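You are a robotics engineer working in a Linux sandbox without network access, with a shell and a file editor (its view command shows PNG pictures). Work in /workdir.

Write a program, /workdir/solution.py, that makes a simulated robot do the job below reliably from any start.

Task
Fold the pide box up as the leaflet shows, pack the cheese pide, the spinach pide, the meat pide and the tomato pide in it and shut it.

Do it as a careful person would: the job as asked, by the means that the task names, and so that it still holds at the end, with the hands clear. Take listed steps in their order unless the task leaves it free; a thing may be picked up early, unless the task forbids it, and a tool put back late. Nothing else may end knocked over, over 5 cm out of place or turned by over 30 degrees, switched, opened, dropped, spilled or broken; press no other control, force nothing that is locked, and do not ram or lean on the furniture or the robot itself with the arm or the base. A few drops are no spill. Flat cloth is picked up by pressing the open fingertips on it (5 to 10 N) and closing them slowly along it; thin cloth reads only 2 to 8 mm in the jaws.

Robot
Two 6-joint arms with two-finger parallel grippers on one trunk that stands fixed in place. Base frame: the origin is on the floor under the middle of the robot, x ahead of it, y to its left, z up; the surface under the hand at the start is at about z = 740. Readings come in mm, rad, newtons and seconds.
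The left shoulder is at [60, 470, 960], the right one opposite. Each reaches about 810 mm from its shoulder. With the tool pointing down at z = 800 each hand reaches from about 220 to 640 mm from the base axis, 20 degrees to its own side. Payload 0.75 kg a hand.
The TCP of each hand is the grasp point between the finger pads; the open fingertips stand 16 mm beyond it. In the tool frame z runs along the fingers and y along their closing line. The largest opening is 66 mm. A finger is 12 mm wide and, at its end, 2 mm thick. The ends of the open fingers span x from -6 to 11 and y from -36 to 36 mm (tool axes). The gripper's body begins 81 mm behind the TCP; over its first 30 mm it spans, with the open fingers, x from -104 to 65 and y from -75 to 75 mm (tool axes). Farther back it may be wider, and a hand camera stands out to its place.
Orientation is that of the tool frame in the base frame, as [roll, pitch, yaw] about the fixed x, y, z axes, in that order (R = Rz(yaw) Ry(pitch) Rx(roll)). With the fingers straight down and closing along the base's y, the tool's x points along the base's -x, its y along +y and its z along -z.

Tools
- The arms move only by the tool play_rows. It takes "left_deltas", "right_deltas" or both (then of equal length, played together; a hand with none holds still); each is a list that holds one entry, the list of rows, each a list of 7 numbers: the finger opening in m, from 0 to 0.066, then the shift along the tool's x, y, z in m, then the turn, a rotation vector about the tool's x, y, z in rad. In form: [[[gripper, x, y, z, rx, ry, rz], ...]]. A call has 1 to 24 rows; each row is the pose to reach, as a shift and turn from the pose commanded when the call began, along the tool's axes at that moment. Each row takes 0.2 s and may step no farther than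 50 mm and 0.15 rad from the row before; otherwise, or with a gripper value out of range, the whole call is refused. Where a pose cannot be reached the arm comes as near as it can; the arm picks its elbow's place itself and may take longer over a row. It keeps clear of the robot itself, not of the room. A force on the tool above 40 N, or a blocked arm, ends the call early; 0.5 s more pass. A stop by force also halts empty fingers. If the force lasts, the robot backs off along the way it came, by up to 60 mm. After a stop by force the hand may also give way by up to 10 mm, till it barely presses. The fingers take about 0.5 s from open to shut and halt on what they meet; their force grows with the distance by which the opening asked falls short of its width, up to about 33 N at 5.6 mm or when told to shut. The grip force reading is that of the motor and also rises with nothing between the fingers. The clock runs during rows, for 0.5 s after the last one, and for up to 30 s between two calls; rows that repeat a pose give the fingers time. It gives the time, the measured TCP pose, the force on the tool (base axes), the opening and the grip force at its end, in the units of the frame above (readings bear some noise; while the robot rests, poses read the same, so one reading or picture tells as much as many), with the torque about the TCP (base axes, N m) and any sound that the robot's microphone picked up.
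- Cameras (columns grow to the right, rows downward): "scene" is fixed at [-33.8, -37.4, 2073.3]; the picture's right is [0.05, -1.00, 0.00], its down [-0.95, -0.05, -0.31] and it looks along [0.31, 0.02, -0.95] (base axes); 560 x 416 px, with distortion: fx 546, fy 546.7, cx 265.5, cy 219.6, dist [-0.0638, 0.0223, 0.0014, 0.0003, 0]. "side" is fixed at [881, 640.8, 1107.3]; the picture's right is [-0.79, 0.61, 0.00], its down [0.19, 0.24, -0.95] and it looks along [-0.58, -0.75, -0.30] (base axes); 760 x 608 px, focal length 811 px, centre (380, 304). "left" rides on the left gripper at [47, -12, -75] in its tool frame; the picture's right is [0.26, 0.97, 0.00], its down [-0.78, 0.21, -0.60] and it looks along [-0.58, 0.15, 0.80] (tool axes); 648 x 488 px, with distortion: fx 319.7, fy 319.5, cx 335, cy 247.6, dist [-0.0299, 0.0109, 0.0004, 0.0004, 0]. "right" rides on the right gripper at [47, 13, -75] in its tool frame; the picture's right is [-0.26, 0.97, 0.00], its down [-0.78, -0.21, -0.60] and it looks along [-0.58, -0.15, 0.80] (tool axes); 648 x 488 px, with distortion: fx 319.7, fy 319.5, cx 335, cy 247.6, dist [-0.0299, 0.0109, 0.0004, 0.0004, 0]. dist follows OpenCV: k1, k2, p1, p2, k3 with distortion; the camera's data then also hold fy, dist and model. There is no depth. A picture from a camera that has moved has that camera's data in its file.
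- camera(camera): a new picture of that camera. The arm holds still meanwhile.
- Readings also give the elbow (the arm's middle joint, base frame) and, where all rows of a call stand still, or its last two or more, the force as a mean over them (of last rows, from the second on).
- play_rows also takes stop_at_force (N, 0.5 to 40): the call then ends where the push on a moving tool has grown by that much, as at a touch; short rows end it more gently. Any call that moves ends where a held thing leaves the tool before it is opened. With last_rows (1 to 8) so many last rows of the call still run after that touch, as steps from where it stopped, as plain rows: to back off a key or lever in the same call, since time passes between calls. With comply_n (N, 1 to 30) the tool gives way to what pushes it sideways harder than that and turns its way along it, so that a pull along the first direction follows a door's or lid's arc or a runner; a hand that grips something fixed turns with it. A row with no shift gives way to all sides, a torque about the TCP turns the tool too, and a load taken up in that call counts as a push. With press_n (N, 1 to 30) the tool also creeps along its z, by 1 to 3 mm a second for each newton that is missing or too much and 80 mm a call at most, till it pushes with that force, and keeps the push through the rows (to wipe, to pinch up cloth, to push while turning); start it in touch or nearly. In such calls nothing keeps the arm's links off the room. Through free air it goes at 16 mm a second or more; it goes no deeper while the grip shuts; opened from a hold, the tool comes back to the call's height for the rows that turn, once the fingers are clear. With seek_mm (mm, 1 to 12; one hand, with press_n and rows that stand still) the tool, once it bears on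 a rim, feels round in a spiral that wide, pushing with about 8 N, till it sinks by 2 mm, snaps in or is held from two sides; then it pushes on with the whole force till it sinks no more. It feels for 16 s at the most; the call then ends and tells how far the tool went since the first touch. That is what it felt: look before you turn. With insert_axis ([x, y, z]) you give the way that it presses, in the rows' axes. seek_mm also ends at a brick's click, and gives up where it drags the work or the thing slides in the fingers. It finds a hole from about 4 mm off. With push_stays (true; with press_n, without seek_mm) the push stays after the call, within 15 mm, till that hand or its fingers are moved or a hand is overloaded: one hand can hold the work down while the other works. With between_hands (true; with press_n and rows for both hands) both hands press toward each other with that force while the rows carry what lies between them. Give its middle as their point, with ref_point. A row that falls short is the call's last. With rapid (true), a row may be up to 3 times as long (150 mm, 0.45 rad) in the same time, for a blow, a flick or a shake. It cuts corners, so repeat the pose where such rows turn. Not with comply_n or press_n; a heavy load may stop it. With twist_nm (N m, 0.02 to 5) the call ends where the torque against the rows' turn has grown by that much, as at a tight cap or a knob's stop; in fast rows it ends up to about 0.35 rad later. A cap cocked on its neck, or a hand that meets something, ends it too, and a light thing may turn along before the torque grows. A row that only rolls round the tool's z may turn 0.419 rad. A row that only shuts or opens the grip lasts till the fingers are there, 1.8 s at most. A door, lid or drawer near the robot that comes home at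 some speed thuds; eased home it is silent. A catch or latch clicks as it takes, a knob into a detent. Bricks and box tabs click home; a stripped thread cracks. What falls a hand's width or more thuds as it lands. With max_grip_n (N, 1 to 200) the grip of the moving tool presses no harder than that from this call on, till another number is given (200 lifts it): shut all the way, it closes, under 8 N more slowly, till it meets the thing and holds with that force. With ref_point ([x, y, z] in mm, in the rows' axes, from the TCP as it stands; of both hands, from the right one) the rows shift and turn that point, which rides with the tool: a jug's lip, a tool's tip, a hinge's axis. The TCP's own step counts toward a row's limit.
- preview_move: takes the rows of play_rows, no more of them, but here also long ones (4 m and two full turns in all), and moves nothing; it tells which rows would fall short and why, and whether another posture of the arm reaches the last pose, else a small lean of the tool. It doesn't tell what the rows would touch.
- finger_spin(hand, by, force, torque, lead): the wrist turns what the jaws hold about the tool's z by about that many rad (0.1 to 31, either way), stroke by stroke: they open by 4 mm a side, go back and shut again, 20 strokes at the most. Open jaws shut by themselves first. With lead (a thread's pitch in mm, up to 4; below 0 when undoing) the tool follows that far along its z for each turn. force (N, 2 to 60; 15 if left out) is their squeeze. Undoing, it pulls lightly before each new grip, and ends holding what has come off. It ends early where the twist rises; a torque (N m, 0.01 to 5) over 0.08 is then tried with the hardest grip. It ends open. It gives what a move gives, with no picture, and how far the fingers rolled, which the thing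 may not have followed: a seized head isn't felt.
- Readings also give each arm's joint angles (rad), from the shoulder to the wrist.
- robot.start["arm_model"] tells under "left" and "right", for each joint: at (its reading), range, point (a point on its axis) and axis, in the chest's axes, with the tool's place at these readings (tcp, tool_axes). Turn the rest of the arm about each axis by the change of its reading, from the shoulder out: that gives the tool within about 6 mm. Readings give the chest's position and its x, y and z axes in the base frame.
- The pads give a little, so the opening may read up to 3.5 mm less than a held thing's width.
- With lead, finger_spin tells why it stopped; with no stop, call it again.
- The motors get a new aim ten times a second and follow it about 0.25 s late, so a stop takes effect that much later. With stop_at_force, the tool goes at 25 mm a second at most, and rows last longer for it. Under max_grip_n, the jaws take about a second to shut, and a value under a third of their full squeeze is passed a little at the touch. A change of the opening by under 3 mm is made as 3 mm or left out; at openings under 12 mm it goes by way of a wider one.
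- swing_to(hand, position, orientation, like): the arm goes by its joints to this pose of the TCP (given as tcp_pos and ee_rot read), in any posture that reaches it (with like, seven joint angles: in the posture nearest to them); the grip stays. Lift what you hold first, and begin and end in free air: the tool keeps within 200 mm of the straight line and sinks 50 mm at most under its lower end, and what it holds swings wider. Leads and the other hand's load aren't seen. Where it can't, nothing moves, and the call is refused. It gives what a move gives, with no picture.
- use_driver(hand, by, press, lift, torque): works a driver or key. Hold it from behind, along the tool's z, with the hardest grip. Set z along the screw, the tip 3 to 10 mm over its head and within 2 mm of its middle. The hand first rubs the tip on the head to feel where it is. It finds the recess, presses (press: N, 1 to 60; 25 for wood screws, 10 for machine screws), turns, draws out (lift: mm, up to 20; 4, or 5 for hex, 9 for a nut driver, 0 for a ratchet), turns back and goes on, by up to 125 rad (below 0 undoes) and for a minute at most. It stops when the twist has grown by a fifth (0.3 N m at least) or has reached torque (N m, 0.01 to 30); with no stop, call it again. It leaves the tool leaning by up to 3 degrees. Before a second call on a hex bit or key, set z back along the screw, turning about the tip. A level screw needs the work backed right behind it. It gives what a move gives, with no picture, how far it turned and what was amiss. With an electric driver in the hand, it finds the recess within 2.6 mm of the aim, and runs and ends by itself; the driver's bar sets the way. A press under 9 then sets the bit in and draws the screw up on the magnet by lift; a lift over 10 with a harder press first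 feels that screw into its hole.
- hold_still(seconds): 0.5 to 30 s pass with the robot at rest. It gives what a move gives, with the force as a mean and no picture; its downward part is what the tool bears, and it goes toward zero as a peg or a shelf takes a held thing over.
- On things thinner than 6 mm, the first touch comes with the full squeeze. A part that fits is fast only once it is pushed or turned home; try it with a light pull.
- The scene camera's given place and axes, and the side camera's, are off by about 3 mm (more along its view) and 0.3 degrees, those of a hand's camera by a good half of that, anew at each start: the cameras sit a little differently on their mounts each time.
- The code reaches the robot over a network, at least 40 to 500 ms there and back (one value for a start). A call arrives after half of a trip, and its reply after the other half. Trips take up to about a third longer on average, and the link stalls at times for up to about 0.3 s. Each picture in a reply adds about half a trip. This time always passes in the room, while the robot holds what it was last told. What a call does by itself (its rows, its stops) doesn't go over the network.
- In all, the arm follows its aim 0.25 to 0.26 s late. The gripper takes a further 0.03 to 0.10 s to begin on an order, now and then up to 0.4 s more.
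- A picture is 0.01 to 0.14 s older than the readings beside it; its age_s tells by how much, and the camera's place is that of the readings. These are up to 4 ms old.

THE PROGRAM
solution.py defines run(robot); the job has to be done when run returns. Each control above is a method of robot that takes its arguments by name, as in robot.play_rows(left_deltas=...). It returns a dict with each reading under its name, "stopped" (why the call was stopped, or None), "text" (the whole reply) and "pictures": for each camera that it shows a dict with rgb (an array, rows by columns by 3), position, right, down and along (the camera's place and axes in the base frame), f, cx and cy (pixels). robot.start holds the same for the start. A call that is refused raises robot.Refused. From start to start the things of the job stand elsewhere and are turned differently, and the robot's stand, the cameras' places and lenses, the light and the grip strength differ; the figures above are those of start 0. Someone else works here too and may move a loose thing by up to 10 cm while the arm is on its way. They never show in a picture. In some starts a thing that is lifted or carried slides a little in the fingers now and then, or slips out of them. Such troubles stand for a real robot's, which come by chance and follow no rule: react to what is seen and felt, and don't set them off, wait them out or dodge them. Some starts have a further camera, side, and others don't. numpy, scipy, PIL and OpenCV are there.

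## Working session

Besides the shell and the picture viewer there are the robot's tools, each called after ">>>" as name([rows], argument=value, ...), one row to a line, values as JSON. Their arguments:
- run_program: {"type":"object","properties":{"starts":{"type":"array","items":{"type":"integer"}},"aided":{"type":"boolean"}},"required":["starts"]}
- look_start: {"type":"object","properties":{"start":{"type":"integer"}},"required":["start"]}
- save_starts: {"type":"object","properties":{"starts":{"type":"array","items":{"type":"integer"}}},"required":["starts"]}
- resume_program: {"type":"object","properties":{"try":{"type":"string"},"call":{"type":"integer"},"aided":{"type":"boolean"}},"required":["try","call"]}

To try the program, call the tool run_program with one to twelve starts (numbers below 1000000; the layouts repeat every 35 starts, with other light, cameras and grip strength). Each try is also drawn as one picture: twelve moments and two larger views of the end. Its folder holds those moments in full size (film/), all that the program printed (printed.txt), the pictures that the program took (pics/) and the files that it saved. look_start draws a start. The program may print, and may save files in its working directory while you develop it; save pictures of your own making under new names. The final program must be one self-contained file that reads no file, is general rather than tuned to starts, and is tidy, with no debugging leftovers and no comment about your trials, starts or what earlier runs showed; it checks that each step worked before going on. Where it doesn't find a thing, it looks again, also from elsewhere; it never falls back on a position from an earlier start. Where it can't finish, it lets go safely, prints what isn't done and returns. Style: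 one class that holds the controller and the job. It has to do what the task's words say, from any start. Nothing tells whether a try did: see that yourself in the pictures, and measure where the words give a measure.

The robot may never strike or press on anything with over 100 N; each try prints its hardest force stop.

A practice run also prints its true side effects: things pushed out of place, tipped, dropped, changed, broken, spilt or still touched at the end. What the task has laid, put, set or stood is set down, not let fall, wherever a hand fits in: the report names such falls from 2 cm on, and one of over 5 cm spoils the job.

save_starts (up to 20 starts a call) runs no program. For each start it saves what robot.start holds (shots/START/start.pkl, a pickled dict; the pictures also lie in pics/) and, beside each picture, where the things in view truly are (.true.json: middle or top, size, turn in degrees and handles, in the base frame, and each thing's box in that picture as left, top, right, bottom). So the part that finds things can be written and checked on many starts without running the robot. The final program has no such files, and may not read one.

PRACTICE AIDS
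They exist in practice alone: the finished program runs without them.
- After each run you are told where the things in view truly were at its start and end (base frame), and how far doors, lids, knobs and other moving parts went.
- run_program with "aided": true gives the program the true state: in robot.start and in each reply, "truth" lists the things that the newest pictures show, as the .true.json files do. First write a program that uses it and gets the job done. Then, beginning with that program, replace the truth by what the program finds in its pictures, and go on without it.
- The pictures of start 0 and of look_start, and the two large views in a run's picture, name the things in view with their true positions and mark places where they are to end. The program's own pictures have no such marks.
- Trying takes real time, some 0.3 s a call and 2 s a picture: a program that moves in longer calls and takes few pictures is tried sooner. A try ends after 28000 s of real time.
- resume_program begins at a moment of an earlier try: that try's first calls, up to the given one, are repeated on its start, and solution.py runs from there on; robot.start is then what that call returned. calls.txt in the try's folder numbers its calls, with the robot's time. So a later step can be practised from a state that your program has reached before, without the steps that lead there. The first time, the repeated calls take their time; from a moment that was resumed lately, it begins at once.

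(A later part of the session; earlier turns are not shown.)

```bash
cd /workdir/dev2; wc -l *.py; cat job.py | sed -n 1,470p
```

```text
   207 arms.py
   199 arms_v2.py
    23 build.py
    12 crop.py
    88 dev.py
    44 dry.py
   288 eyes.py
   273 eyes_v2.py
  1678 final.py
   334 geo.py
   317 geo_v2.py
   895 job.py
   613 job_v1.py
   607 job_v2.py
   830 job_v3.py
   874 job_v4.py
   888 job_v5.py
    11 mont.py
    13 probe.py
    16 t1.py
    17 t10.py
    19 t11.py
    11 t12.py
    20 t13.py
    30 t14.py
    10 t15.py
    29 t16.py
    17 t17.py
    33 t18.py
    19 t19.py
    12 t2.py
    13 t20.py
    19 t21.py
    17 t3.py
    17 t4.py
    12 t5.py
    10 t6.py
    14 t7.py
     4 t8.py
    14 t9.py
     6 whole.py
  8553 total
from geo import *


class Job:
    def __init__(self, robot):
        self.robot, self.reply = robot, robot.start
        self.holding, self.way_back, self.creasing = None, None, ()
        self.start_arms()
        self.start_estimate()

    def plan(self):
        sides = (FAR, NEAR)
        return [('find the blank', self.find_blank), ('calibrate the hands', self.calibrate),
                *((f'fold the {named(side, "side")} and its front ear', self.fold_side, side) for side in sides),
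                ('fold and lock the front wall', self.close_front),
                *((f'fold the {named(side, "back ear")}', self.fold_back_ear, side) for side in sides),
                ('raise the lid', self.raise_lid),
                *((f'fold the {named(side, "wing")}', self.fold_wing, side) for side in sides),
                ('fold the flap', self.fold_flap),
                *((f'pack the {kind} pide', self.pack, kind) for kind in FILLINGS),
                ('shut the lid', self.shut_lid)]

    def work(self):
        plan = self.plan()
        while plan and self.insist(*plan[0]):
            plan.pop(0)
        print('Not done: ' + '; '.join(name for name, *_ in plan) if plan else 'The box is folded, packed and shut.')

    def insist(self, name, step, *arguments):
        """Does a step. After a setback it lets go, takes stock and tries again."""
        self.creasing = ()
        for _ in range(ATTEMPTS):
            try:
                step(*arguments)
                self.mark(name)  #dev
                return True
            except (RuntimeError, self.robot.Refused) as trouble:
                print(f'Could not {name}: {trouble}')
                self.note('SETBACK', name, trouble)  #dev
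                self.stand_clear()
                self.review()
                self.mark(f'setback {self.n}')  #dev
        return False

    def require(self, condition, trouble):
        if not condition:
            raise RuntimeError(trouble)

    def stand_clear(self):
        """Puts back what is being carried, lets go of the box and takes both hands away."""
        def backing(hand, back, rise):
            position, tool = self.pose(hand)
            position = position - back * tool[:, 2]
            position[2] += np.clip(TABLE + 240 - position[2], 0, rise)
            return self.line(hand, [(position, tool, max(self.opening(hand), 24 * (rise > 0)), NO_LOAD)], 20)
        if self.way_back:
            with suppress(RuntimeError, self.robot.Refused):
                self.set_down(*self.way_back)
        self.holding = self.way_back = None
        for back, rise in ((0, 0), (0, 2), (40, 15), (0, 130)):
            with suppress(RuntimeError, self.robot.Refused):
                self.play({hand: backing(hand, back, rise) for hand in HANDS}, max_grip_n=200)
        with suppress(RuntimeError, self.robot.Refused):
            self.park(*HANDS)

    def park(self, *hands):
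        self.play({hand: self.arc(hand, PARKED[hand]) for hand in hands}, free=True)

    # Looking

    def picture(self, camera):
        reply = self.robot.camera(camera=camera)
        self.log_picture(camera, reply)  #dev
        return self.prepare(camera, reply['pictures'][camera])

    def viewpoints(self):
        """Pictures of the table: the scene's, then those of each hand from several places above it."""
        yield self.picture('scene')
        for hand in HANDS:
            for aside in (300, 90):
                self.fly(hand, (vec(330, -SIGN[hand] * aside, TABLE + 270), DOWN, 66))
                yield self.picture(hand)
            self.park(hand)

    def absorb(self, picture, reach=0, span=10):
        """Takes a picture into the estimate if the blank shows in it within reach of where it is expected."""
        start = self.sweep(picture, reach, reach / 5) if reach else self.state
        state, doubt, found, missed = self.fit(picture, start, span)
        good = found >= 15 and missed < 0.2 * found
        self.log_fit(picture, state, doubt, found, missed, good)  #dev
        if good:
            self.state, self.doubt = state, doubt
        return good

    def look(self, camera, reach=0, span=10):
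        return self.absorb(self.picture(camera), reach, span)

    def loosen(self, shift, spin):
        """Allows for the blank having slid by about so many mm and degrees."""
        self.doubt[BOX, BOX] += np.diag(vec(shift, shift, spin) ** 2)

    def judge(self, picture, guesses, span):
        """Adopts the guess at some fold angles that a picture bears out best; the first has the benefit of the doubt."""
        before, verdicts = (self.state, self.doubt), []
        for guess in guesses:
            self.state, self.doubt = before[0].copy(), before[1].copy()
            for crease, angle in guess.items():
                self.expect(crease, angle, 8)
            _, _, found, missed = self.fit(picture, self.state, span)
            verdicts.append((found - 2 * missed + 20 * (not verdicts), self.state, self.doubt))
        self.note('  judge', [v[0] for v in verdicts])  #dev
        _, self.state, self.doubt = max(verdicts, key=lambda verdict: verdict[0])
        self.absorb(picture, span=span)

    def stands(self, angles):
        return all(abs(self.folds()[crease] - angle) < 24 for crease, angle in angles.items())

    def confirm(self, camera, angles, span=15):
        """Looks whether creases have come to these angles or stand as they did before."""
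        self.judge(self.picture(camera), (angles, {crease: self.folds()[crease] for crease in angles}), span)
        self.require(self.stands(angles), 'the fold has not held')

    def was_moved(self):
        """Whether the box is no longer where it was; if so, the estimate follows it."""
        picture, state, doubt = self.picture('scene'), self.state.copy(), self.doubt.copy()
        place = self.sweep(picture, 115, 24)[BOX]
        self.note('  swept', place - state[BOX])  #dev
        if apart(place, state[BOX]) > 9:
            self.forget(BOX, (20, 20, 6), place)
            if self.absorb(picture, span=7) and apart(self.state[BOX], state[BOX]) > 7:
                return True
            self.state, self.doubt = state, doubt
        return False

    def check_place(self):
        self.require(not self.was_moved(), 'the box has been moved')

    def review(self):
        """Finds the box again, and the angles of the creases that were being worked."""
        self.was_moved()
        self.loosen(3, 1.5)
        picture = self.picture('scene')
        for crease in self.creasing:
            self.judge(picture, [{crease: angle} for angle in (self.folds()[crease], 0, 30, 60, 88)], 7)

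    def find_blank(self):
        self.forget(BOX, (100, 100, 30), WORK_MIDDLE)
        self.require(any(self.absorb(picture, 170, 7) for picture in self.viewpoints()), 'it is not in sight')

    def calibrate(self):
        """Shows the blank to both hand cameras from several sides, to find where the hands truly are."""
        pictures, centre = {hand: [] for hand in HANDS}, self.state[BOX][1]
        for x, aside, height, tilt, lean, roll in SURVEY:
            poses = {hand: (vec(x, k * max(k * centre + 120 + k * 60, 50) + k * aside, TABLE + height),
                            tilted(-k * tilt, lean, k * roll), 66) for hand, k in zip(HANDS, (1, -1))}
            self.play({hand: self.arc(hand, poses[hand]) for hand in HANDS}, free=True)
            for hand in HANDS:
                pictures[hand].append(self.picture(hand))
        self.check_place()
        for hand in HANDS:
            self.sight_fingers(hand, pictures[hand] + [self.robot.start['pictures'][hand]])
        doubt = self.doubt.copy()
        for reach in (90, 0):
            self.doubt = doubt.copy()
            used = [[self.absorb(picture, reach, 15) for picture in pair] for pair in zip(*pictures.values())]
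        self.require(np.sum(used, 0).min() >= 2, 'the blank does not show well enough')

    # Moving and holding the box

    def bring(self, goal, slack):
        if apart(goal, self.state[BOX]) > slack:
            if self.folds()['inner wall'] < 75:
                self.shove(goal)
            else:
                self.drag(goal)
                self.let_go('right')
            self.require(apart(goal, self.state[BOX]) < 20, 'the box has not slid to its place')

    def shove(self, goal):
        """Slides the blank to a place and turn under a fingertip of each hand."""
        spots, fingers = {'left': vec(20, 215, CARD), 'right': vec(20, -110, CARD)}, {'left': 1, 'right': -1}
        if self.folds()['front wall'] > 20:
            spots['right'][1] = -25
        origin, axes = self.box_frame()
        for point in spots.values():
            point += axes[0] * max(0, 280 - origin[0] - axes[0] @ point)
            point[0] = min(point[0], 85)

        def pressing(hand, height=0, push=(0, 0, 0)):
            tool = self.box_frame()[1].T @ tilted(-20 * fingers[hand])
            return self.waypoint(spots[hand] + height * UP, tool, 66, fingers[hand], push)
        self.play({hand: self.arc(hand, pressing(hand, 70)) for hand in HANDS}, free=True)
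        self.check_place()
        for hand in HANDS:
            self.look(hand)
        self.play({hand: self.line(hand, [pressing(hand, 8)], 20) for hand in HANDS}, free=True)
        self.play({hand: self.line(hand, [pressing(hand, 0, -8 * UP)], 4) for hand in HANDS})
        for _ in range(4):
            start, miss = self.state[BOX].copy(), goal - self.state[BOX]
            if apart(goal, start) < 4:
                break
            spots = {hand: self.fingertip(hand, fingers[hand]) for hand in HANDS}
            shift = vec(*miss[:2], 0) @ about('z', start[2])
            waypoints = {hand: [] for hand in HANDS}
            for t in steps(0, 1, 8 / np.linalg.norm(miss * (1, 1, 3))):
                self.state[BOX] = start + t * miss
                for hand in HANDS:
                    drag = unit((shift + np.radians(miss[2]) * np.cross(UP, spots[hand])) * (1, 1, 0))
                    waypoints[hand].append(pressing(hand, 0, 4 * drag - 8 * UP))
            self.play({hand: self.line(hand, waypoints[hand]) for hand in HANDS})
            self.loosen(12, 4)
            self.look('scene', 30, 5)
            for hand in HANDS:
                self.look(hand)
        self.play({hand: self.withdrawal(hand, 70) for hand in HANDS}, free=True)
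        self.loosen(2, 1)

    def hold(self, hand, x, y, tool, force=14):
        """Presses the blank to the table with the closed fingertips."""
        tip = vec(x, y, CARD + 1)
        self.fly(hand, self.waypoint(tip + 75 * UP, tool, 0))
        self.check_place()
        self.move(hand, [self.waypoint(tip + 10 * UP, tool, 0)], 20, free=True)
        self.move(hand, [self.waypoint(tip, tool, 0, push=-force * UP)], 4)
        self.status(hand, 0, 'holds')  #dev
        self.require(self.fingertip(hand)[2] < 15, 'the hand has not come down on the base')

    def drag(self, goal):
        """Takes the tray by its front wall and slides it to a place and turn. The right hand keeps its hold."""
        def astride(height, opening, push=(0, 0, 0)):
            return self.waypoint((20, -83, height), DOWN, opening, push=push)
        self.fly('right', astride(110, 66))
        self.check_place()
        self.look('right')
        self.move('right', [astride(66, 34), astride(29, 34)], 20, free=True)
        self.move('right', [astride(29, 0)], rest=1)
        self.status('right', 0, 'has front wall')  #dev
        self.require(5 < self.opening('right') < 14, 'the front wall is not in the jaws')
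        start, miss, waypoints = self.state[BOX].copy(), goal - self.state[BOX], []
        for t in steps(0, 1, 12 / max(12, np.linalg.norm(miss * (1, 1, 4)))):
            self.state[BOX] = start + t * miss
            waypoints.append(astride(29, 0))
        self.move('right', waypoints + [astride(29, 0, -5 * UP)])
        self.loosen(4, 2)
        self.holding = 'wall'

    def hold_base(self):
        """Has the right hand press the tray down while the left works on the lid."""
        if self.holding == 'wall':
            self.let_go('right')
        if self.holding != 'base':
            self.bring(REAR_WORK_PLACE, 20)
            self.hold('right', 0, 0, tilted(18), 20)
            self.holding = 'base'

    def let_go(self, hand):
        self.move(hand, [(*self.pose(hand), opening, NO_LOAD) for opening in (0, 0, 24, 24)])
        self.lift(hand, 70, 66)
        self.holding = None
        self.look(hand)

    def check_pinch(self, hand, panel):
        self.status(hand, 0, 'pinches ' + panel)  #dev
        self.require(0.8 < self.opening(hand) < 10, f'the {panel} is not in the jaws')

    # Getting hold of a panel that lies flat

    def prise(self, hand, panel, x, lean, peak):
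        """Makes the edge of a flat panel stand off the table."""
        _, way, edge = extent(panel)
        for low, shift in NIPS:
            if self.folds()[panel] < 11:
                self.nip(hand, panel, x, lean, peak, low, shift)
            self.move(hand, [self.waypoint((x, edge + 10 * way, 45), tilted(-35 * way, lean), 66, way)], free=True)
            self.expect(panel, sprung(peak) / 2, 12)
            if any(self.look(hand, span=span) for span in (32, 22)) and self.folds()[panel] >= 11:
                return
        raise RuntimeError(f'the {panel} stays flat')

    def nip(self, hand, panel, x, lean, peak, low, shift):
        """Nips a panel between its edge and the card behind its crease, and bends it up."""
        crease, way, edge = extent(panel)
        heel, rest = vec(x, crease - way * min(63 - abs(edge - crease), 5), CARD), sprung(peak)

        def spanning(angle, spare, height=0):
            chord = spot(panel, {panel: angle}, x, edge, low - CARD / 2) - heel
            tool = tilted(way * np.degrees(np.arctan2(chord[2], way * chord[1])), lean)
            span = min(66, np.linalg.norm(chord) + max(spare, 0))
            tip = heel + vec(0, way * shift, 5 * abs(cos_sin(lean)[1]) + height)
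            position, tool, _, load = self.waypoint(tip, tool, span, -way, -20 * UP * (height == 0))
            return position, tool, span + min(spare, 0), load
        self.fly(hand, spanning(0, 30, 70))
        self.look(hand)
        self.move(hand, [spanning(0, 3, 25)], 20, free=True)
        self.look(hand)
        self.settle(hand, spanning(0, 3, 7))
        self.move(hand, [spanning(0, 3, 0.5), spanning(0, 3)], 4)
        self.status(hand, -way, 'heel')  #dev
        self.move(hand, [spanning(0, 0), spanning(0, -7)], rest=2, max_grip_n=14)
        self.status(hand, -way, 'nipped')  #dev
        self.move(hand, [spanning(angle, -7) for angle in steps(0, peak, 4)])
        self.status(hand, -way, 'peak'); self.peek(hand)  #dev
        self.move(hand, [spanning(angle, -7) for angle in steps(peak, rest + 3, 5)] + [spanning(rest, spare) for spare in (-1, 4)],
                  max_grip_n=200)
        self.lift(hand, 35, 66)
        self.loosen(4, 2)

    def scoop(self, hand, panel, x, lean, depth, pinch=True):
        """Slips a finger under a raised edge, ever deeper as it lifts it, and closes the jaws on the panel."""
        _, way, edge = extent(panel)
        tool, height = tilted(-35 * way, lean), spot(panel, self.folds(), x, edge, -CARD / 2)[2]

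        def rim(angle):
            return spot(panel, bent(panel, angle), x, edge, -CARD / 2)

        def under(angle, opening, back=0):
            room = (rim(angle)[2] - 2.5 - 5 * abs(cos_sin(lean)[1])) / -tool[2, 2]
            return self.waypoint(rim(angle) + min(depth, room) * tool[:, 2] + vec(0, way * back, 0), tool, opening, way)

        def jaws(angle):
            cos, sin = cos_sin(angle + 35)
            return (depth * cos + 3) / sin + 7 if pinch else 50
        rest = min(range(60), key=lambda angle: abs(rim(angle)[2] - height))
        position, *others = under(rest, 45, 12)
        self.move(hand, [(position + 25 * UP, *others)], free=True)
        self.move(hand, [(position, *others)], 10, free=True)
        self.status(hand, way, 'before edge')  #dev
        self.move(hand, [under(rest, 42)] + [under(angle, jaws(angle)) for angle in steps(rest, 55, 7)], 8)
        if pinch:
            self.move(hand, [(*under(55, CARD)[:2], 0, NO_LOAD)], rest=1)
            self.check_pinch(hand, panel)

    # The folds

    def fold_side(self, side):
        """Raises a side wall by its front ear, creases it past upright, and turns the ear in."""
        hand, wall, ear = 'right', named(side, 'side'), named(side, 'front ear')
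        inward, upright = (20, 84) if side == NEAR else (8, 90)
        self.creasing, folded = (wall, ear), {wall: 87, ear: 84}
        if self.stands(folded):
            return
        self.require(self.folds()[wall] < 20, 'the wall is stuck half way')

        def held(raised, turned, swung=upright, opening=0, pull=0, back=0):
            folds = {wall: raised, ear: turned}
            axes, (cos, sin) = placed(ear, folds)[1], cos_sin(swung)
            tool = aligned(axes[:, 2], axes @ vec(side * sin, -cos, 0))
            grip = spot(ear, folds, side * (136 - 6 * cos_sin(inward)[1]), extent(ear)[2] + 8)
            push = pull * placed(wall, {wall: raised + 0.7 * turned})[1][:, 2]
            return self.waypoint(grip + (6 - back) * tool[:, 2], tool, opening, push=push)

        def creasing(first, last, size):
            return [held(angle, min(0, 2 * (137 - angle))) for angle in steps(first, last, size)]
        self.bring(WORK_PLACE[side], 0)
        self.hold('left', -52 * side, 28, tilted(-32))
        self.mark('holding for ' + wall)  #dev
        self.prise(hand, ear, 131 * side, -side * inward, 46)
        self.scoop(hand, ear, 136 * side, -side * inward, 14)
        self.move(hand, [held(angle, 55, np.interp(angle, (0, 85), (-inward, upright)), pull=5) for angle in steps(0, 85, 5)],
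                  max_grip_n=16)
        self.check_pinch(hand, ear)
        self.move(hand, [held(93 - angle / 7, angle) for angle in steps(55, 0, 7)] + creasing(93, 148, 5), max_grip_n=200)
        self.wait(10)
        self.move(hand, creasing(148, 90, 6) + [held(max(86, 90 - angle / 8), angle) for angle in steps(0, 158, 8)], spin=8.3)
        self.check_pinch(hand, ear)
        self.move(hand, [held(np.interp(angle, (88, 120), (91, 86)), angle) for angle in steps(158, 88, 8)]
                  + [held(91, 88, opening=16, back=back) for back in (0, 0, 60)], spin=8.3)
        self.loosen(3, 1.5)
        self.lift('left', 70, 66)
        self.confirm('right', folded)
        self.look('left', span=15)

    def close_front(self):
        self.creasing = ('front wall', 'inner wall')
        self.bring(WORK_PLACE[NEAR], 20)
        self.hold('left', -10, 70, tilted(-45), 22)
        self.mark('holding for front')  #dev
        if self.folds()['front wall'] < 20:
            self.crease_front()
        self.roll_front()
        self.seat_tabs()

    def crease_front(self):
        """Creases the front wall and its inner wall."""
        hand, panel, x, depth = 'right', 'inner wall', 28, 14

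        def held(wall, hem, strain=0, opening=0, back=0):
            tool = tilted(90 - wall - hem)
            return self.waypoint(spot(panel, hemmed(wall, hem), x, extent(panel)[2] + depth) - back * tool[:, 2], tool, opening,
                                 push=strain * (9 * tool[:, 1] + 5 * tool[:, 2]))
        self.prise(hand, panel, x, 0, 52)
        self.scoop(hand, panel, x, 0, depth)
        self.move(hand, [held(34 - 8 * t, 21 + 89 * t, min(1, 3 * t) * 0.7) for t in steps(0, 1, 0.09)])
        self.status(hand, 0, 'hemmed'); self.peek(hand)  #dev
        self.move(hand, [held(wall, 136 - wall) for wall in steps(26, 82, 7)], rest=3)
        self.check_pinch(hand, panel)
        self.move(hand, [held(wall, 54) for wall in steps(82, 38, 7)] + [held(38, 54, 0, 14, back) for back in (0, 0, depth + 25)])
        self.peek(hand)  #dev
        for crease, angle in hemmed(38, 56).items():
            self.expect(crease, angle)
        self.mark('creased front')  #dev

    def roll_front(self):
        """Stands the front wall up with one finger and rolls its inner wall over the ears with the other."""
        hand, panel, x = 'right', 'inner wall', 36

        def raising(wall, back=0, height=0):
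            folds, tool = {'front wall': wall}, tilted(np.interp(wall, (40, 80), (50, 66)))
            return self.waypoint(spot('front wall', folds, x, -122, -CARD / 2) - back * tool[:, 2] + height * UP, tool, 66, -1,
                                 placed('front wall', folds)[1][:, 2] * np.interp(wall, (30, 80), (0, 6)))

        def rolling(hem):
            folds = hemmed(89, hem)
            tip = spot(panel, folds, x, extent(panel)[2] + 7, -CARD / 2)
            span = tip[1:] - (-88.5, np.interp(hem, (55, 95, 125, 180), (38, 29, 19, 15)))
            tilt = min(np.degrees(np.arctan2(span[1], span[0])), 0.7 * (178 - hem))
            push = placed(panel, folds)[1][:, 2] * np.interp(hem, (50, 100, 130, 170), (0, 6, 5, 0))
            return self.waypoint(tip, tilted(tilt), span[0] / cos_sin(tilt)[0] - np.interp(hem, (90, 150), (0, 2)), 1,
                                 push + vec(0, np.interp(hem, (50, 100, 130, 170), (5, 5, 7, 3)), 0))
        self.move(hand, [raising(14, 70, 35), raising(14, 70)], 25, free=True)
        self.move(hand, [raising(14)] + [raising(wall) for wall in steps(14, 88, 8)], 15)
        for first, last in ((40, 90), (90, 120), (120, 140), (140, 160), (160, 176)):
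            self.move(hand, [rolling(hem) for hem in steps(first, last, 6)], 15, rest=1)
        self.status(hand, 1, 'rolled'); self.peek(hand)  #dev
        position, tool, _, load = rolling(180)
        self.move(hand, [(position, tool, 0, load)], rest=2)
        self.wait_until(lambda: self.opening(hand) < 11, 24)
        self.status(hand, 1, 'squeezed'); self.peek(hand)  #dev
        self.require(6 < self.opening(hand) < 14, 'the inner wall has not come down against the front wall')

    def seat_tabs(self):
        """Presses on the top of the pinched front wall till its tabs click into their slots."""
        tool, self.clicked = tilted(-70, -2), False
        self.move('right', [(*self.pose('right'), 0, NO_LOAD)], rest=1, max_grip_n=10)
        self.lift('left', 45)
        self.move('left', [self.waypoint((-80, y, z), tool, 0) for y, z in ((-20, 75), (-97, 63))], free=True)
        self.move('left', [self.waypoint((-80, -97, 54), tool, 0, push=-32 * UP)], 4)
        self.move('right', [(*self.pose('right'), 0, np.r_[-22 * UP, 0, 0, 0])])
        self.wait_until(lambda: self.clicked, 60)
        self.status('right', 1, 'pulling'); self.status('left', 0, 'pressing'); self.peek('right')  #dev
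        self.move('right', [(*self.pose('right'), opening, NO_LOAD) for opening in (0, 0, 24)], max_grip_n=200)
        self.lift('right', 70, 66)
        self.wait(6)
        self.lift('left', 70, 66)
        self.require(self.clicked, 'the tabs have not clicked')
        for crease in ('front wall', 'wall top', 'inner wall', 'near side', 'far side', 'near front ear', 'far front ear'):
            self.expect(crease, 89.5, 1)
        self.loosen(4, 2)
        for camera in HANDS:
            self.look(camera, span=15)
        self.move('left', [self.waypoint((-60, 30, 150), tilted(-45), 66)], free=True)
        self.fly('left', self.waypoint((0, 200, 150), tilted(-20), 66))

    def fold_back_ear(self, side):
        """Takes a back ear from above and turns it into the tray."""
        hand, ear = 'left', named(side, 'back ear')
        self.creasing, first = (ear,), np.clip(self.folds()[ear], 0, 56)

        def held(angle, opening=0, height=0):
            folds = {**self.folds(), ear: angle}
            _, along, across = placed(ear, folds)[1].T
            tool = (about('y', -side * np.interp(angle, (10, 55), (20, 0)))
                    @ aligned(-across, UP - np.interp(angle, (112, 144), (0, 0.2)) * along))
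            return self.waypoint(spot(ear, folds, 138 * side, 121) - height * tool[:, 2], tool, opening)
        if self.stands({ear: 95}):
            return
        if self.holding != 'wall':
            self.drag(REAR_WORK_PLACE)
        self.fly(hand, held(first, 66, 90))
        self.look(hand, 20, 15)
```

```bash
cd /workdir/dev2; sed -n 470,895p job.py
```

```text
        self.look(hand, 20, 15)
        self.move(hand, [held(first, 40, 35), held(first, 40)], 20, free=True)
        self.move(hand, [held(angle, 13) for angle in steps(first - 8, 56, 8)] + [held(56)], spin=8.3, rest=1)
        self.check_pinch(hand, ear)
        self.move(hand, [held(angle) for angle in steps(56, 160, 8)], spin=8.3)
        self.wait(8)
        self.check_pinch(hand, ear)
        self.move(hand, [held(angle) for angle in steps(160, 88, 8)] + [held(88, 16, height) for height in (0, 0, 60)], spin=8.3)
        self.loosen(2, 1)
        self.lift(hand, 40, 66)
        self.confirm(hand, {ear: 89})

    def raise_lid(self):
        """Lifts the lid by its flap till the back wall stands against the ears, and lets it sink back."""
        hand, depth = 'left', 24
        self.creasing = ('back wall',)

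        def behind(angle, back=0):
            tool = tilted(np.interp(angle, (37, 62), (-35, -10)))
            tip = spot('flap', {'back wall': angle, 'flap': 18}, 0, extent('flap')[2] - depth, -CARD / 2)
            return self.waypoint(tip - back * tool[:, 2], tool, 50, 1)
        if self.folds()['back wall'] > 28:
            return
        self.fly(hand, self.waypoint((0, 300, 130), tilted(-15), 66))
        self.hold_base()
        self.prise(hand, 'flap', 0, 0, 50)
        self.mark('prised flap')  #dev
        self.scoop(hand, 'flap', 0, 0, depth, pinch=False)
        self.peek()  #dev
        self.move(hand, [behind(angle) for angle in steps(37, 98, 5)], 20)
        self.wait(10)
        self.status(hand, 1, 'lid up'); self.peek()  #dev
        self.move(hand, [behind(angle) for angle in steps(98, 36, 5)] + [behind(36, 60)], 20)
        self.expect('lid', 0, 4)
        self.lift(hand, 20, 66)
        self.confirm(hand, {'back wall': 45}, 32)
        self.look('scene')

    def lid_slope(self):
        return self.folds()['back wall'] + 0.75 * self.folds()['lid']

    def leave_lid(self, hand, angles):
        """Draws the hand away from a part of the lid and looks whether that has stayed folded."""
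        self.expect('back wall', self.folds()['back wall'], 6)
        self.expect('lid', self.folds()['lid'], 3)
        self.loosen(1.5, 1)
        self.lift(hand, 30, 66)
        self.confirm(hand, angles, 22)
        self.look('scene', span=7)

    def fold_wing(self, side):
        wing = named(side, 'wing')
        self.creasing = (wing,)
        self.hold_base()
        if self.folds()[wing] < 55:
            self.turn_wing(side, wing)
            self.mark('turned ' + wing)  #dev
        self.press_wing(side, wing)

    def turn_wing(self, side, wing):
        """Takes a wing of the open lid by its front corner and turns it in."""
        hand, lid, slope = 'left', self.folds()['lid'], self.lid_slope()

        def folds(raised, turned=0):
            flex = lid + np.clip((raised - slope) / 5, 0, 6)
            return {'back wall': raised - 0.75 * flex, 'lid': flex, wing: turned}

        def held(raised, turned, swung, opening=0, back=0):
            axes, (cos, sin) = placed(wing, folds(raised, turned))[1], cos_sin(swung)
            tool = aligned(-side * axes[:, 2], axes @ vec(side * sin, cos, 0))
            return self.waypoint(spot(wing, folds(raised, turned), 135 * side, 266) + (6 - back) * tool[:, 2], tool, opening)

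        def under(raised, opening, back=0):
            tool = self.box_frame()[1].T @ held(64, 0, -10)[1]
            edge = spot(wing, folds(raised), 135 * side, 280, -CARD / 2)
            return self.waypoint(edge + (20 - back) * tool[:, 2], tool, opening, side)
        self.fly(hand, under(slope - 5, 66, 75))
        self.look(hand)
        slope = self.lid_slope()
        self.move(hand, [under(slope - 5, 66)], 20, free=True)
        self.move(hand, [under(raised, np.interp(raised, (slope, 64), (50, 16))) for raised in steps(slope - 5, 64, 5)]
                  + [held(64, 0, -10)] * 2, 20, rest=2, max_grip_n=16)
        self.check_pinch(hand, wing)
        self.move(hand, [held(64 - turned / 15, turned, np.interp(turned, (0, 136), (-10, 50))) for turned in steps(0, 136, 8)],
                  spin=8.3)
        self.move(hand, [held(55, 144, 52)], rest=3, max_grip_n=200)
        self.check_pinch(hand, wing)
        self.move(hand, [held(np.interp(turned, (76, 144), (slope + 4, 55)), turned, 52) for turned in steps(144, 76, 8)]
                  + [held(slope + 4, 76, 52, 18, back) for back in (0, 0, 60)], 25, 8.3)
        self.leave_lid(hand, {wing: 73})

    def press_wing(self, side, wing):
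        """Squeezes a wing against the lid, since it springs back a long way and has to clear the side wall."""
        hand, rest = 'left', self.folds()[wing]

        def astride(turned, opening=None, back=0, reach=None):
            folds, reach = {**self.folds(), wing: turned}, reach or np.interp(turned, (80, 130), (29, 34))
            upper, lower = (spot(panel, folds, side * (107 + k * reach), 262, -CARD / 2) for panel, k in ((wing, 1), ('lid', -1)))
            tool = aligned(lower - upper, placed('lid', folds)[1][:, 1])
            return self.waypoint((upper + lower) / 2 - tool @ vec(7 * side, 0, back), tool,
                                 np.linalg.norm(upper - lower) - 2 if opening is None else opening)
        self.fly(hand, astride(rest, 66, 95, 20))
        self.look(hand)
        self.move(hand, [astride(rest, 66, 0, 20), astride(rest, 66)], 20, free=True)
        self.move(hand, [astride(turned) for turned in steps(rest - 8, 160, 8)] + [astride(170, 0)], rest=4)
        self.check_pinch(hand, wing)
        self.move(hand, [astride(turned, 0.8 * (175 - turned)) for turned in steps(170, 90, 10)]
                  + [astride(90, 66, back, 20) for back in (0, 90)], 25)
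        self.loosen(0, 2.5)
        self.leave_lid(hand, {wing: 95})

    def fold_flap(self):
        """Pinches the flap of the open lid and creases it."""
        hand, lid, slope = 'left', self.folds()['lid'], self.lid_slope()
        self.creasing = ('flap',)

        def held(raised, turned, opening=0, back=0):
            folds, tool = {'back wall': raised - 0.75 * lid, 'lid': lid, 'flap': turned}, tilted(raised + lid / 4 + turned - 90)
            return self.waypoint(spot('flap', folds, 0, extent('flap')[2] - 19) - back * tool[:, 2], tool, opening)
        self.hold_base()
        self.expect('flap', self.folds()['flap'], 12)
        self.fly(hand, held(slope, 18, 66, 75))
        self.look(hand, span=22)
        slope = self.lid_slope()
        self.move(hand, [held(slope, 18, 66)], 20, free=True)
        self.move(hand, [held(slope, 18)], rest=1)
        self.check_pinch(hand, 'flap')
        self.move(hand, [held(slope + t * (28 - slope), 18 + 92 * t) for t in steps(0, 1, 0.08)], rest=2)
        self.check_pinch(hand, 'flap')
        self.move(hand, [held(28 + t * (slope - 28), 110 - 55 * t) for t in steps(0, 1, 0.15)]
                  + [held(slope, 55, 30, back) for back in (0, 0, 50)])
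        self.leave_lid(hand, {'flap': 58})
        self.lift('right', 90, 66)
        self.holding = None
        self.look('right')

    def shut_lid(self):
        self.creasing = ('back wall', 'lid')
        self.clear_view()
        if not self.stands(SHUT):
            self.tuck_in()
        self.press_shut()
        self.park(*HANDS)
        self.loosen(4, 2)
        for crease in ('flap', 'near wing', 'far wing'):
            self.expect(crease, 90, 2)
        self.judge(self.picture('scene'), (SHUT, SPRUNG_OPEN, {'back wall': 70, 'lid': 65}), 7)
        self.require(self.stands(SHUT), 'it has sprung open')

    def tuck_in(self):
        """Pushes the lid over from behind and leads its flap down behind the front wall along the other hand's fingers."""
        lid, ajar = self.folds()['lid'], 161.5
        slope = self.folds()['back wall'] + lid

        def folds(angle, flap=0):
            wall = min(89, angle - lid - np.clip((angle - slope) / 5, 0, 9))
            return {'back wall': wall, 'lid': angle - wall, 'flap': flap}

        def behind(angle, back=0):
            reach = np.interp(angle, (66, 88, 98, 112, 135), (147, 110, 70, 52, 48))
            tip = spot('lid', folds(angle), 0, extent('lid')[0] + reach, -CARD / 2)
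            tool = tilted(np.interp(angle, (88, 112, 150), (-60, -48, -30)))
            moment = np.interp(angle, (slope, slope + 50, ajar, 168, 176), (0, 200, 200, 500, 1100))
            push = placed('lid', folds(angle))[1][:, 2] * moment / reach - vec(0, np.interp(angle, (90, 110), (0, 2)), 0)
            return self.waypoint(tip - back * tool[:, 2], tool, np.interp(angle, (150, 158, 162), (66, 59, 62)), -1, push)

        def guiding(y, z, tilt, push=0, x=0):
            return self.waypoint((x, y, z), tilted(tilt), 0, push=(0, push, 0))

        def tucking(flap):
            _, y, z = spot('flap', folds(ajar, flap), 0, extent('flap')[2], -CARD / 2)
            return guiding(y - 2, max(z - 14, 56), np.interp(flap, (55, 105), (12, 27)), np.interp(flap, (50, 70), (0, 4)))

        def entered():
            return self.fingertip('left', -1)[2] < 58.5
        self.fly('right', guiding(-110, 100, 55))
        self.check_place()
        self.move('right', [guiding(-82, 64, 55)], 20, free=True)
        self.move('right', [self.waypoint((0, -82, 52), tilted(55), 0, push=-14 * UP)], 4)
        self.status('right', 0, 'on wall')  #dev
        position, *others = behind(slope - 8, 45)
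        self.fly('left', (position + 70 * UP, *others))
        self.move('left', [behind(slope - 8, 45), behind(slope - 8)], 25, free=True)
        for first, last in ((slope - 8, 142), (142, ajar)):
            self.move('left', [behind(angle) for angle in steps(first, last, 4)], 15, rest=1)
            self.status('left', -1, 'lid down'); self.peek()  #dev
            self.require(self.pose('left')[0][2] - self.goal('left')[0][2] < 6.5, 'a wing has caught on a wall')
        for crease, angle in SPRUNG_OPEN.items():
            self.expect(crease, angle, 8)
        self.mark('lid down')  #dev
        self.move('right', [guiding(*place) for place in ((-82, 54, 55), (-95, 57, 55), (-125, 60, 50), (-120, 75, 12))], 20, free=True)
        self.move('right', [tucking(flap) for flap in steps(40, 105, 6)], 8, rest=1)
        self.status('right', 0, 'flap pushed'); self.peek()  #dev
        # The guiding fingers slide along the flap's edge, so that it does not stick on them.
        for first, last, x in ((ajar, 168, (0, 28)), (168, 172, (28, -12)), (172, 176, (-12, 28))):
            angles = np.linspace(first, last, 14)
            guide = [guiding(-72, np.interp(angle, (ajar, 165), (56, 49)), np.interp(angle, (ajar, 168), (27, 35)), 3, along)
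                     for angle, along in zip(angles, np.linspace(*x, 14))]
            with suppress(RuntimeError):
                self.play({'left': self.line('left', [behind(angle) for angle in angles]), 'right': self.line('right', guide)}, rest=1)
            self.status('right', 0, 'flap in'); self.status('left', -1, 'flap in'); self.peek()  #dev
            if entered():
                break
        self.move('left', [(*self.pose('left'), self.asked['left'], behind(165)[3])])
        self.move('right', [guiding(*place, 0, x[1]) for place in ((-82, 57, 38), (-95, 61, 38), (-125, 64, 38), (-125, 100, 25))], 8)
        self.status('left', -1, 'guide out'); self.peek()  #dev
        self.require(entered(), 'the flap has not gone in')

    def press_shut(self):
        """Presses the lid down till it is flush with the front wall, on which the other finger comes to bear."""
        def spanning(height, force=0):
            return self.waypoint((0, -81, height), tilted(8), 20, -1, -force * UP)
        self.move('right', [spanning(100)], 20, free=True)
        self.move('right', [spanning(78), spanning(56, 4), spanning(52, 19)], 5)
        self.lift('left', 60, 66)
        self.wait(8)
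        self.status('right', -1, 'pressed'); self.peek()  #dev
        self.require(self.fingertip('right', -1)[2] < 58, 'it does not go down')
        self.lift('right', 70, 66)

    # The pides. Their places are x, y and the turn of their length away from y.

    def clear_view(self):
        """Parks the hands, and brings the tray back if it has been moved far."""
        self.park(*HANDS)
        self.was_moved()
        if apart(REAR_WORK_PLACE, self.state[BOX]) > 35:
            self.bring(REAR_WORK_PLACE, 0)
            self.park(*HANDS)

    def in_tray(self, place):
        """A pide's place in the box's frame."""
        origin, axes = self.box_frame()
        return vec(*((vec(*place[:2], TABLE) - origin) @ axes)[:2], (place[2] - self.state[BOX][2] + 90) % 180 - 90)

    def lies_in_tray(self, place):
        return (np.abs(self.in_tray(place) - (0, 4, 0)) < (92, 23, 20)).all()

    def floor_at(self, picture, place):
        """The height of what a pide lies on: the tray, the bare table or the board."""
        if (np.abs(self.in_tray(place)[:2]) < (112, 87)).all():
            return TABLE + CARD
        flanks = np.array([(x, y, 0) for x in (-29, 29) for y in range(-30, 31, 5)]) @ about('z', place[2]).T
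        bare = sample(self.cardness(picture), project(picture, self.view(picture), vec(*place[:2], BOARD) + flanks)) < -0.5
        self.note('   bare', bare.mean())  #dev
        return TABLE if bare.mean() > 0.75 else BOARD

    def find_pide(self, kind, packed):
        """A pide's place and the height of what it lies on. The meat pide is the duller of the two red ones."""
        for picture in self.viewpoints():
            places = []
            for _ in range(2 if kind == 'meat' else 1):
                places.append(self.spot_pide(picture, kind, *WITHIN_REACH, BOARD, packed + places))
                if places[-1] is None:
                    break
            else:
                place = min(places, key=lambda place: self.redness(picture, place))
                floor = self.floor_at(picture, place)
                return self.match_filling(picture, kind, place, (20, 20), 1, floor, [place[2]], packed)[1], floor
        raise RuntimeError('it is not in sight')

    def grip_for(self, place, floor, hands=HANDS):
        """The squarest grip on a pide that one of these hands can reach."""
        axes, cramped = about('z', place[2]), np.interp(self.in_tray(place)[0], (185, 215), (-10, 0))

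        def grip(hand, effort):
            tilt, skew, incline = (np.interp(effort, (0, 1, 2.4), angles)
                                   for angles in ((20, 35, 36), (0, 0, 34), (cramped, cramped, 22)))
            k = SIGN[hand]
            return Grip(hand, about('z', -k * skew) @ about('y', -incline) @ tilted(k * tilt, 0, 90 * k),
                        vec(0, k * tilt / 12, 1.5 + 5 * cos_sin(tilt)[1] + GRIPPED / 2 * abs(cos_sin(incline)[1])), tilt, skew)

        def elbow(grip):
            position = vec(*place[:2], floor) + axes @ (grip.tip - grip.tool @ TIP)
            return inverse(grip.hand, position, axes @ grip.tool)[2] - max(0, self.error(grip.hand)[2])
        grips = [max((grip(hand, effort) for hand in hands), key=elbow) for effort in np.linspace(0, 2.4, 49)]
        best = next((grip for grip in grips if elbow(grip) > np.interp(grip.tilt, (29, 35), (0.9, 0.72))), max(grips, key=elbow))
        self.note('   grip', best.hand, best.tilt, best.skew, elbow(best) * 100)  #dev
        return best

    def sight_closely(self, hand, kind, place, floor):
        """A pide's place, bettered by a hand's camera, whose flat view tells less along its length than across it."""
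        seen = self.spot_pide(self.picture(hand), kind, place, (28, 28), floor, glare=True)
        self.require(seen is not None and np.linalg.norm((seen - place)[:2]) < 22, 'it is not where it was seen')
        along = about('z', seen[2])[:2, 1]
        return seen + vec(*(0.75 * along * ((place - seen)[:2] @ along)), 0)

    def grasp(self, kind, place, floor):
        """Takes a pide gently across its middle. Gives the grip and the waypoints over its place."""
        grip = self.grip_for(place, floor)
        hand, sunk = grip.hand, -1.5

        def over(height, opening, back=0, aside=0, turned=0):
            axes, height = about('z', place[2] + turned), height - sunk + abs(grip.tool[2, 1]) * max(0, opening - GRIPPED) / 2
            return (vec(*place[:2], floor + height) + axes @ (grip.tip - grip.tool @ (TIP + vec(-aside, 0, back))),
                    axes @ grip.tool, opening, NO_LOAD)
        self.fly(hand, over(30, 66, 110, 20))
        for back, aside in ((70, 18), (25, 6), (8, 0)):
            place = self.sight_closely(hand, kind, place, floor)
            if aside:
                grip = self.grip_for(place, floor, [hand])
            self.move(hand, [over(0, 66, back, aside)], 15 + back / 3, free=True)
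        for _ in range(3):
            self.move(hand, [over(0, 55)], 5)
            high = self.pose(hand)[0][2] - over(sunk, 55)[0][2]
            self.note('      high', high)  #dev
            if high < 1.2:
                break
            sunk += high
        self.status(hand, 0, 'at pide')  #dev
        self.move(hand, [over(0, 0)], rest=10, max_grip_n=5)
        self.status(hand, 0, 'has pide'); self.note(self.reply[hand + '_grasp_force'])  #dev
        self.require(self.opening(hand) > 15, 'it is not in the jaws')
        self.way_back, sunk = (hand, over), 0
        return grip, over

    def swivel(self, kind, place, floor):
        """Slides a far pide round till it points at the shoulder, so that it can be gripped squarely."""
        grip, over = self.grasp(kind, place, floor)
        x, y = SHOULDER[grip.hand][:2] - place[:2]
        turned = 0.85 * np.degrees(np.arctan(-x / y)) - place[2] + SIGN[grip.hand] * grip.skew
        self.way_back = None

        def nearer(opening, back=0):
            position, *others = over(1, opening, back, 0, turned)
            return position - vec(8, 22 * SIGN[grip.hand], 0), *others
        self.move(grip.hand, [nearer(0)], spin=4)
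        self.status(grip.hand, 0, 'swivelled'); self.note('   turned', turned)  #dev
        self.move(grip.hand, [nearer(55, back) for back in (0, 0, 0, 35)] + [nearer(66, 115)], 15, max_grip_n=200)
        self.park(grip.hand)

    def pick(self, kind, packed):
        place, floor = self.find_pide(kind, packed)
        if self.grip_for(place, floor).skew > 9:
            self.swivel(kind, place, floor)
            place = self.find_pide(kind, packed)[0]
        grip, over = self.grasp(kind, place, floor)
        self.carry(grip.hand, self.line(grip.hand, [over(15, 0), over(66, 0)], 12))
        self.status(grip.hand, 0, 'lifted'); self.peek(grip.hand); self.note(self.seen.get(kind + ' pide'))  #dev
        return grip

    def carry(self, hand, path):
        if not self.play({hand: path}, free=True, carrying=True) or self.opening(hand) < 15:
            self.way_back = None
            raise RuntimeError('it has slipped out of the jaws')

    def set_down(self, hand, over):
        """Lowers the pide in a hand onto a place, given as the waypoints over it, and lets go."""
        self.carry(hand, self.line(hand, [over(66, 0), over(27, 0)], 12))
        self.move(hand, [over(1, 0)], 5)
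        self.status(hand, 0, 'set down'); self.pides()  #dev
        opening, self.way_back = self.opening(hand) + 9, None
        self.move(hand, [over(1, opening, back) for back in (0, 0, 0, 35)] + [over(1, 66, 115)], 15, max_grip_n=200)

    def put(self, grip, x):
        """Carries the pide in a hand round the lid and sets it down in the tray."""
        hand, dip = grip.hand, grip.tilt - 20
        tool, clear = about('x', -SIGN[hand] * dip) @ grip.tool, 66 + 62 * cos_sin(dip)[1]

        def over(height, opening, back=0):
            return self.waypoint(vec(x, 4, CARD + height) + grip.tip - back * tool[:, 2], tool, opening)

        def passing(x, y):
            return self.waypoint(vec(x, y, CARD + 72) + grip.tip, grip.tool, 0)
        start = self.fingertip(hand)
        if start[0] > 112 or start[1] > 45:
            self.carry(hand, self.arc(hand, passing(175, start[1])))
            self.carry(hand, self.line(hand, [passing(160, min(start[1], 45))], 25))
        self.carry(hand, self.line(hand, [over(clear, 0)], 25))
        if self.was_moved():
            self.carry(hand, self.line(hand, [over(clear + 15, 0)], 25))
            self.look(hand)
        self.set_down(hand, over)

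    def nudge(self, place, x):
        """Slides a pide along the tray's floor toward a side wall with two fingertips."""
        start, way = self.in_tray(place), np.sign(x)
        lead = way * (26 if way > 0 else 24)

        def beside(x, height, opening=50):
            return self.waypoint((x - lead, start[1], height), DOWN, opening)
        clear = start[0] - way * (7 + 28 * abs(cos_sin(start[2])[1]))
        self.fly('right', beside(clear, 90))
        self.check_place()
        self.move('right', [beside(clear, CARD + 5)], 15, free=True)
        self.move('right', [beside(x, CARD + 5)], 6)
        self.status('right', 0, 'nudged')  #dev
        self.move('right', [beside(x - way * 5, CARD + 6), beside(x - way * 5, 110, 66)], 20, free=True)
        self.loosen(3, 1)

    def survey_tray(self):
        """The places of the pides that lie properly in the tray."""
        self.fly('right', self.waypoint((-70, 0, 150), DOWN, 66))
        self.check_place()
        picture, seen, contents = self.picture('right'), [], {}
        self.require(self.absorb(picture), 'the tray does not show')
        for kind in FILLINGS:
            place = self.spot_pide(picture, kind, self.state[BOX], (100, 50), TABLE + CARD, seen)
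            if place is not None:
                seen.append(place)
                if self.lies_in_tray(place):
                    contents['meat' if kind == 'tomato' and 'meat' not in contents else kind] = place
        return contents

    def tidy_tray(self):
        """Makes room for the next pide, and gives the places of those that are in."""
        contents = self.survey_tray()

        def astray(kind):
            slot = SLOTS[kind][1]
            return kind in contents and (slot - self.in_tray(contents[kind])[0]) * np.sign(slot) > 9
        for kind in list(contents)[-2:]:
            if len(contents) < len(FILLINGS) and astray(kind):
                self.nudge(contents[kind], SLOTS[kind][1])
                contents = self.survey_tray()
                self.require(not astray(kind), f'the {kind} pide has not slid to its place')
        return contents

    def pack(self, kind):
        self.clear_view()
        packed = self.tidy_tray()
        if kind not in packed:
            self.park('right')
            self.put(self.pick(kind, list(packed.values())), SLOTS[kind][0])
            self.park('left')
            self.require(kind in self.tidy_tray(), 'it does not lie in the tray')
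```

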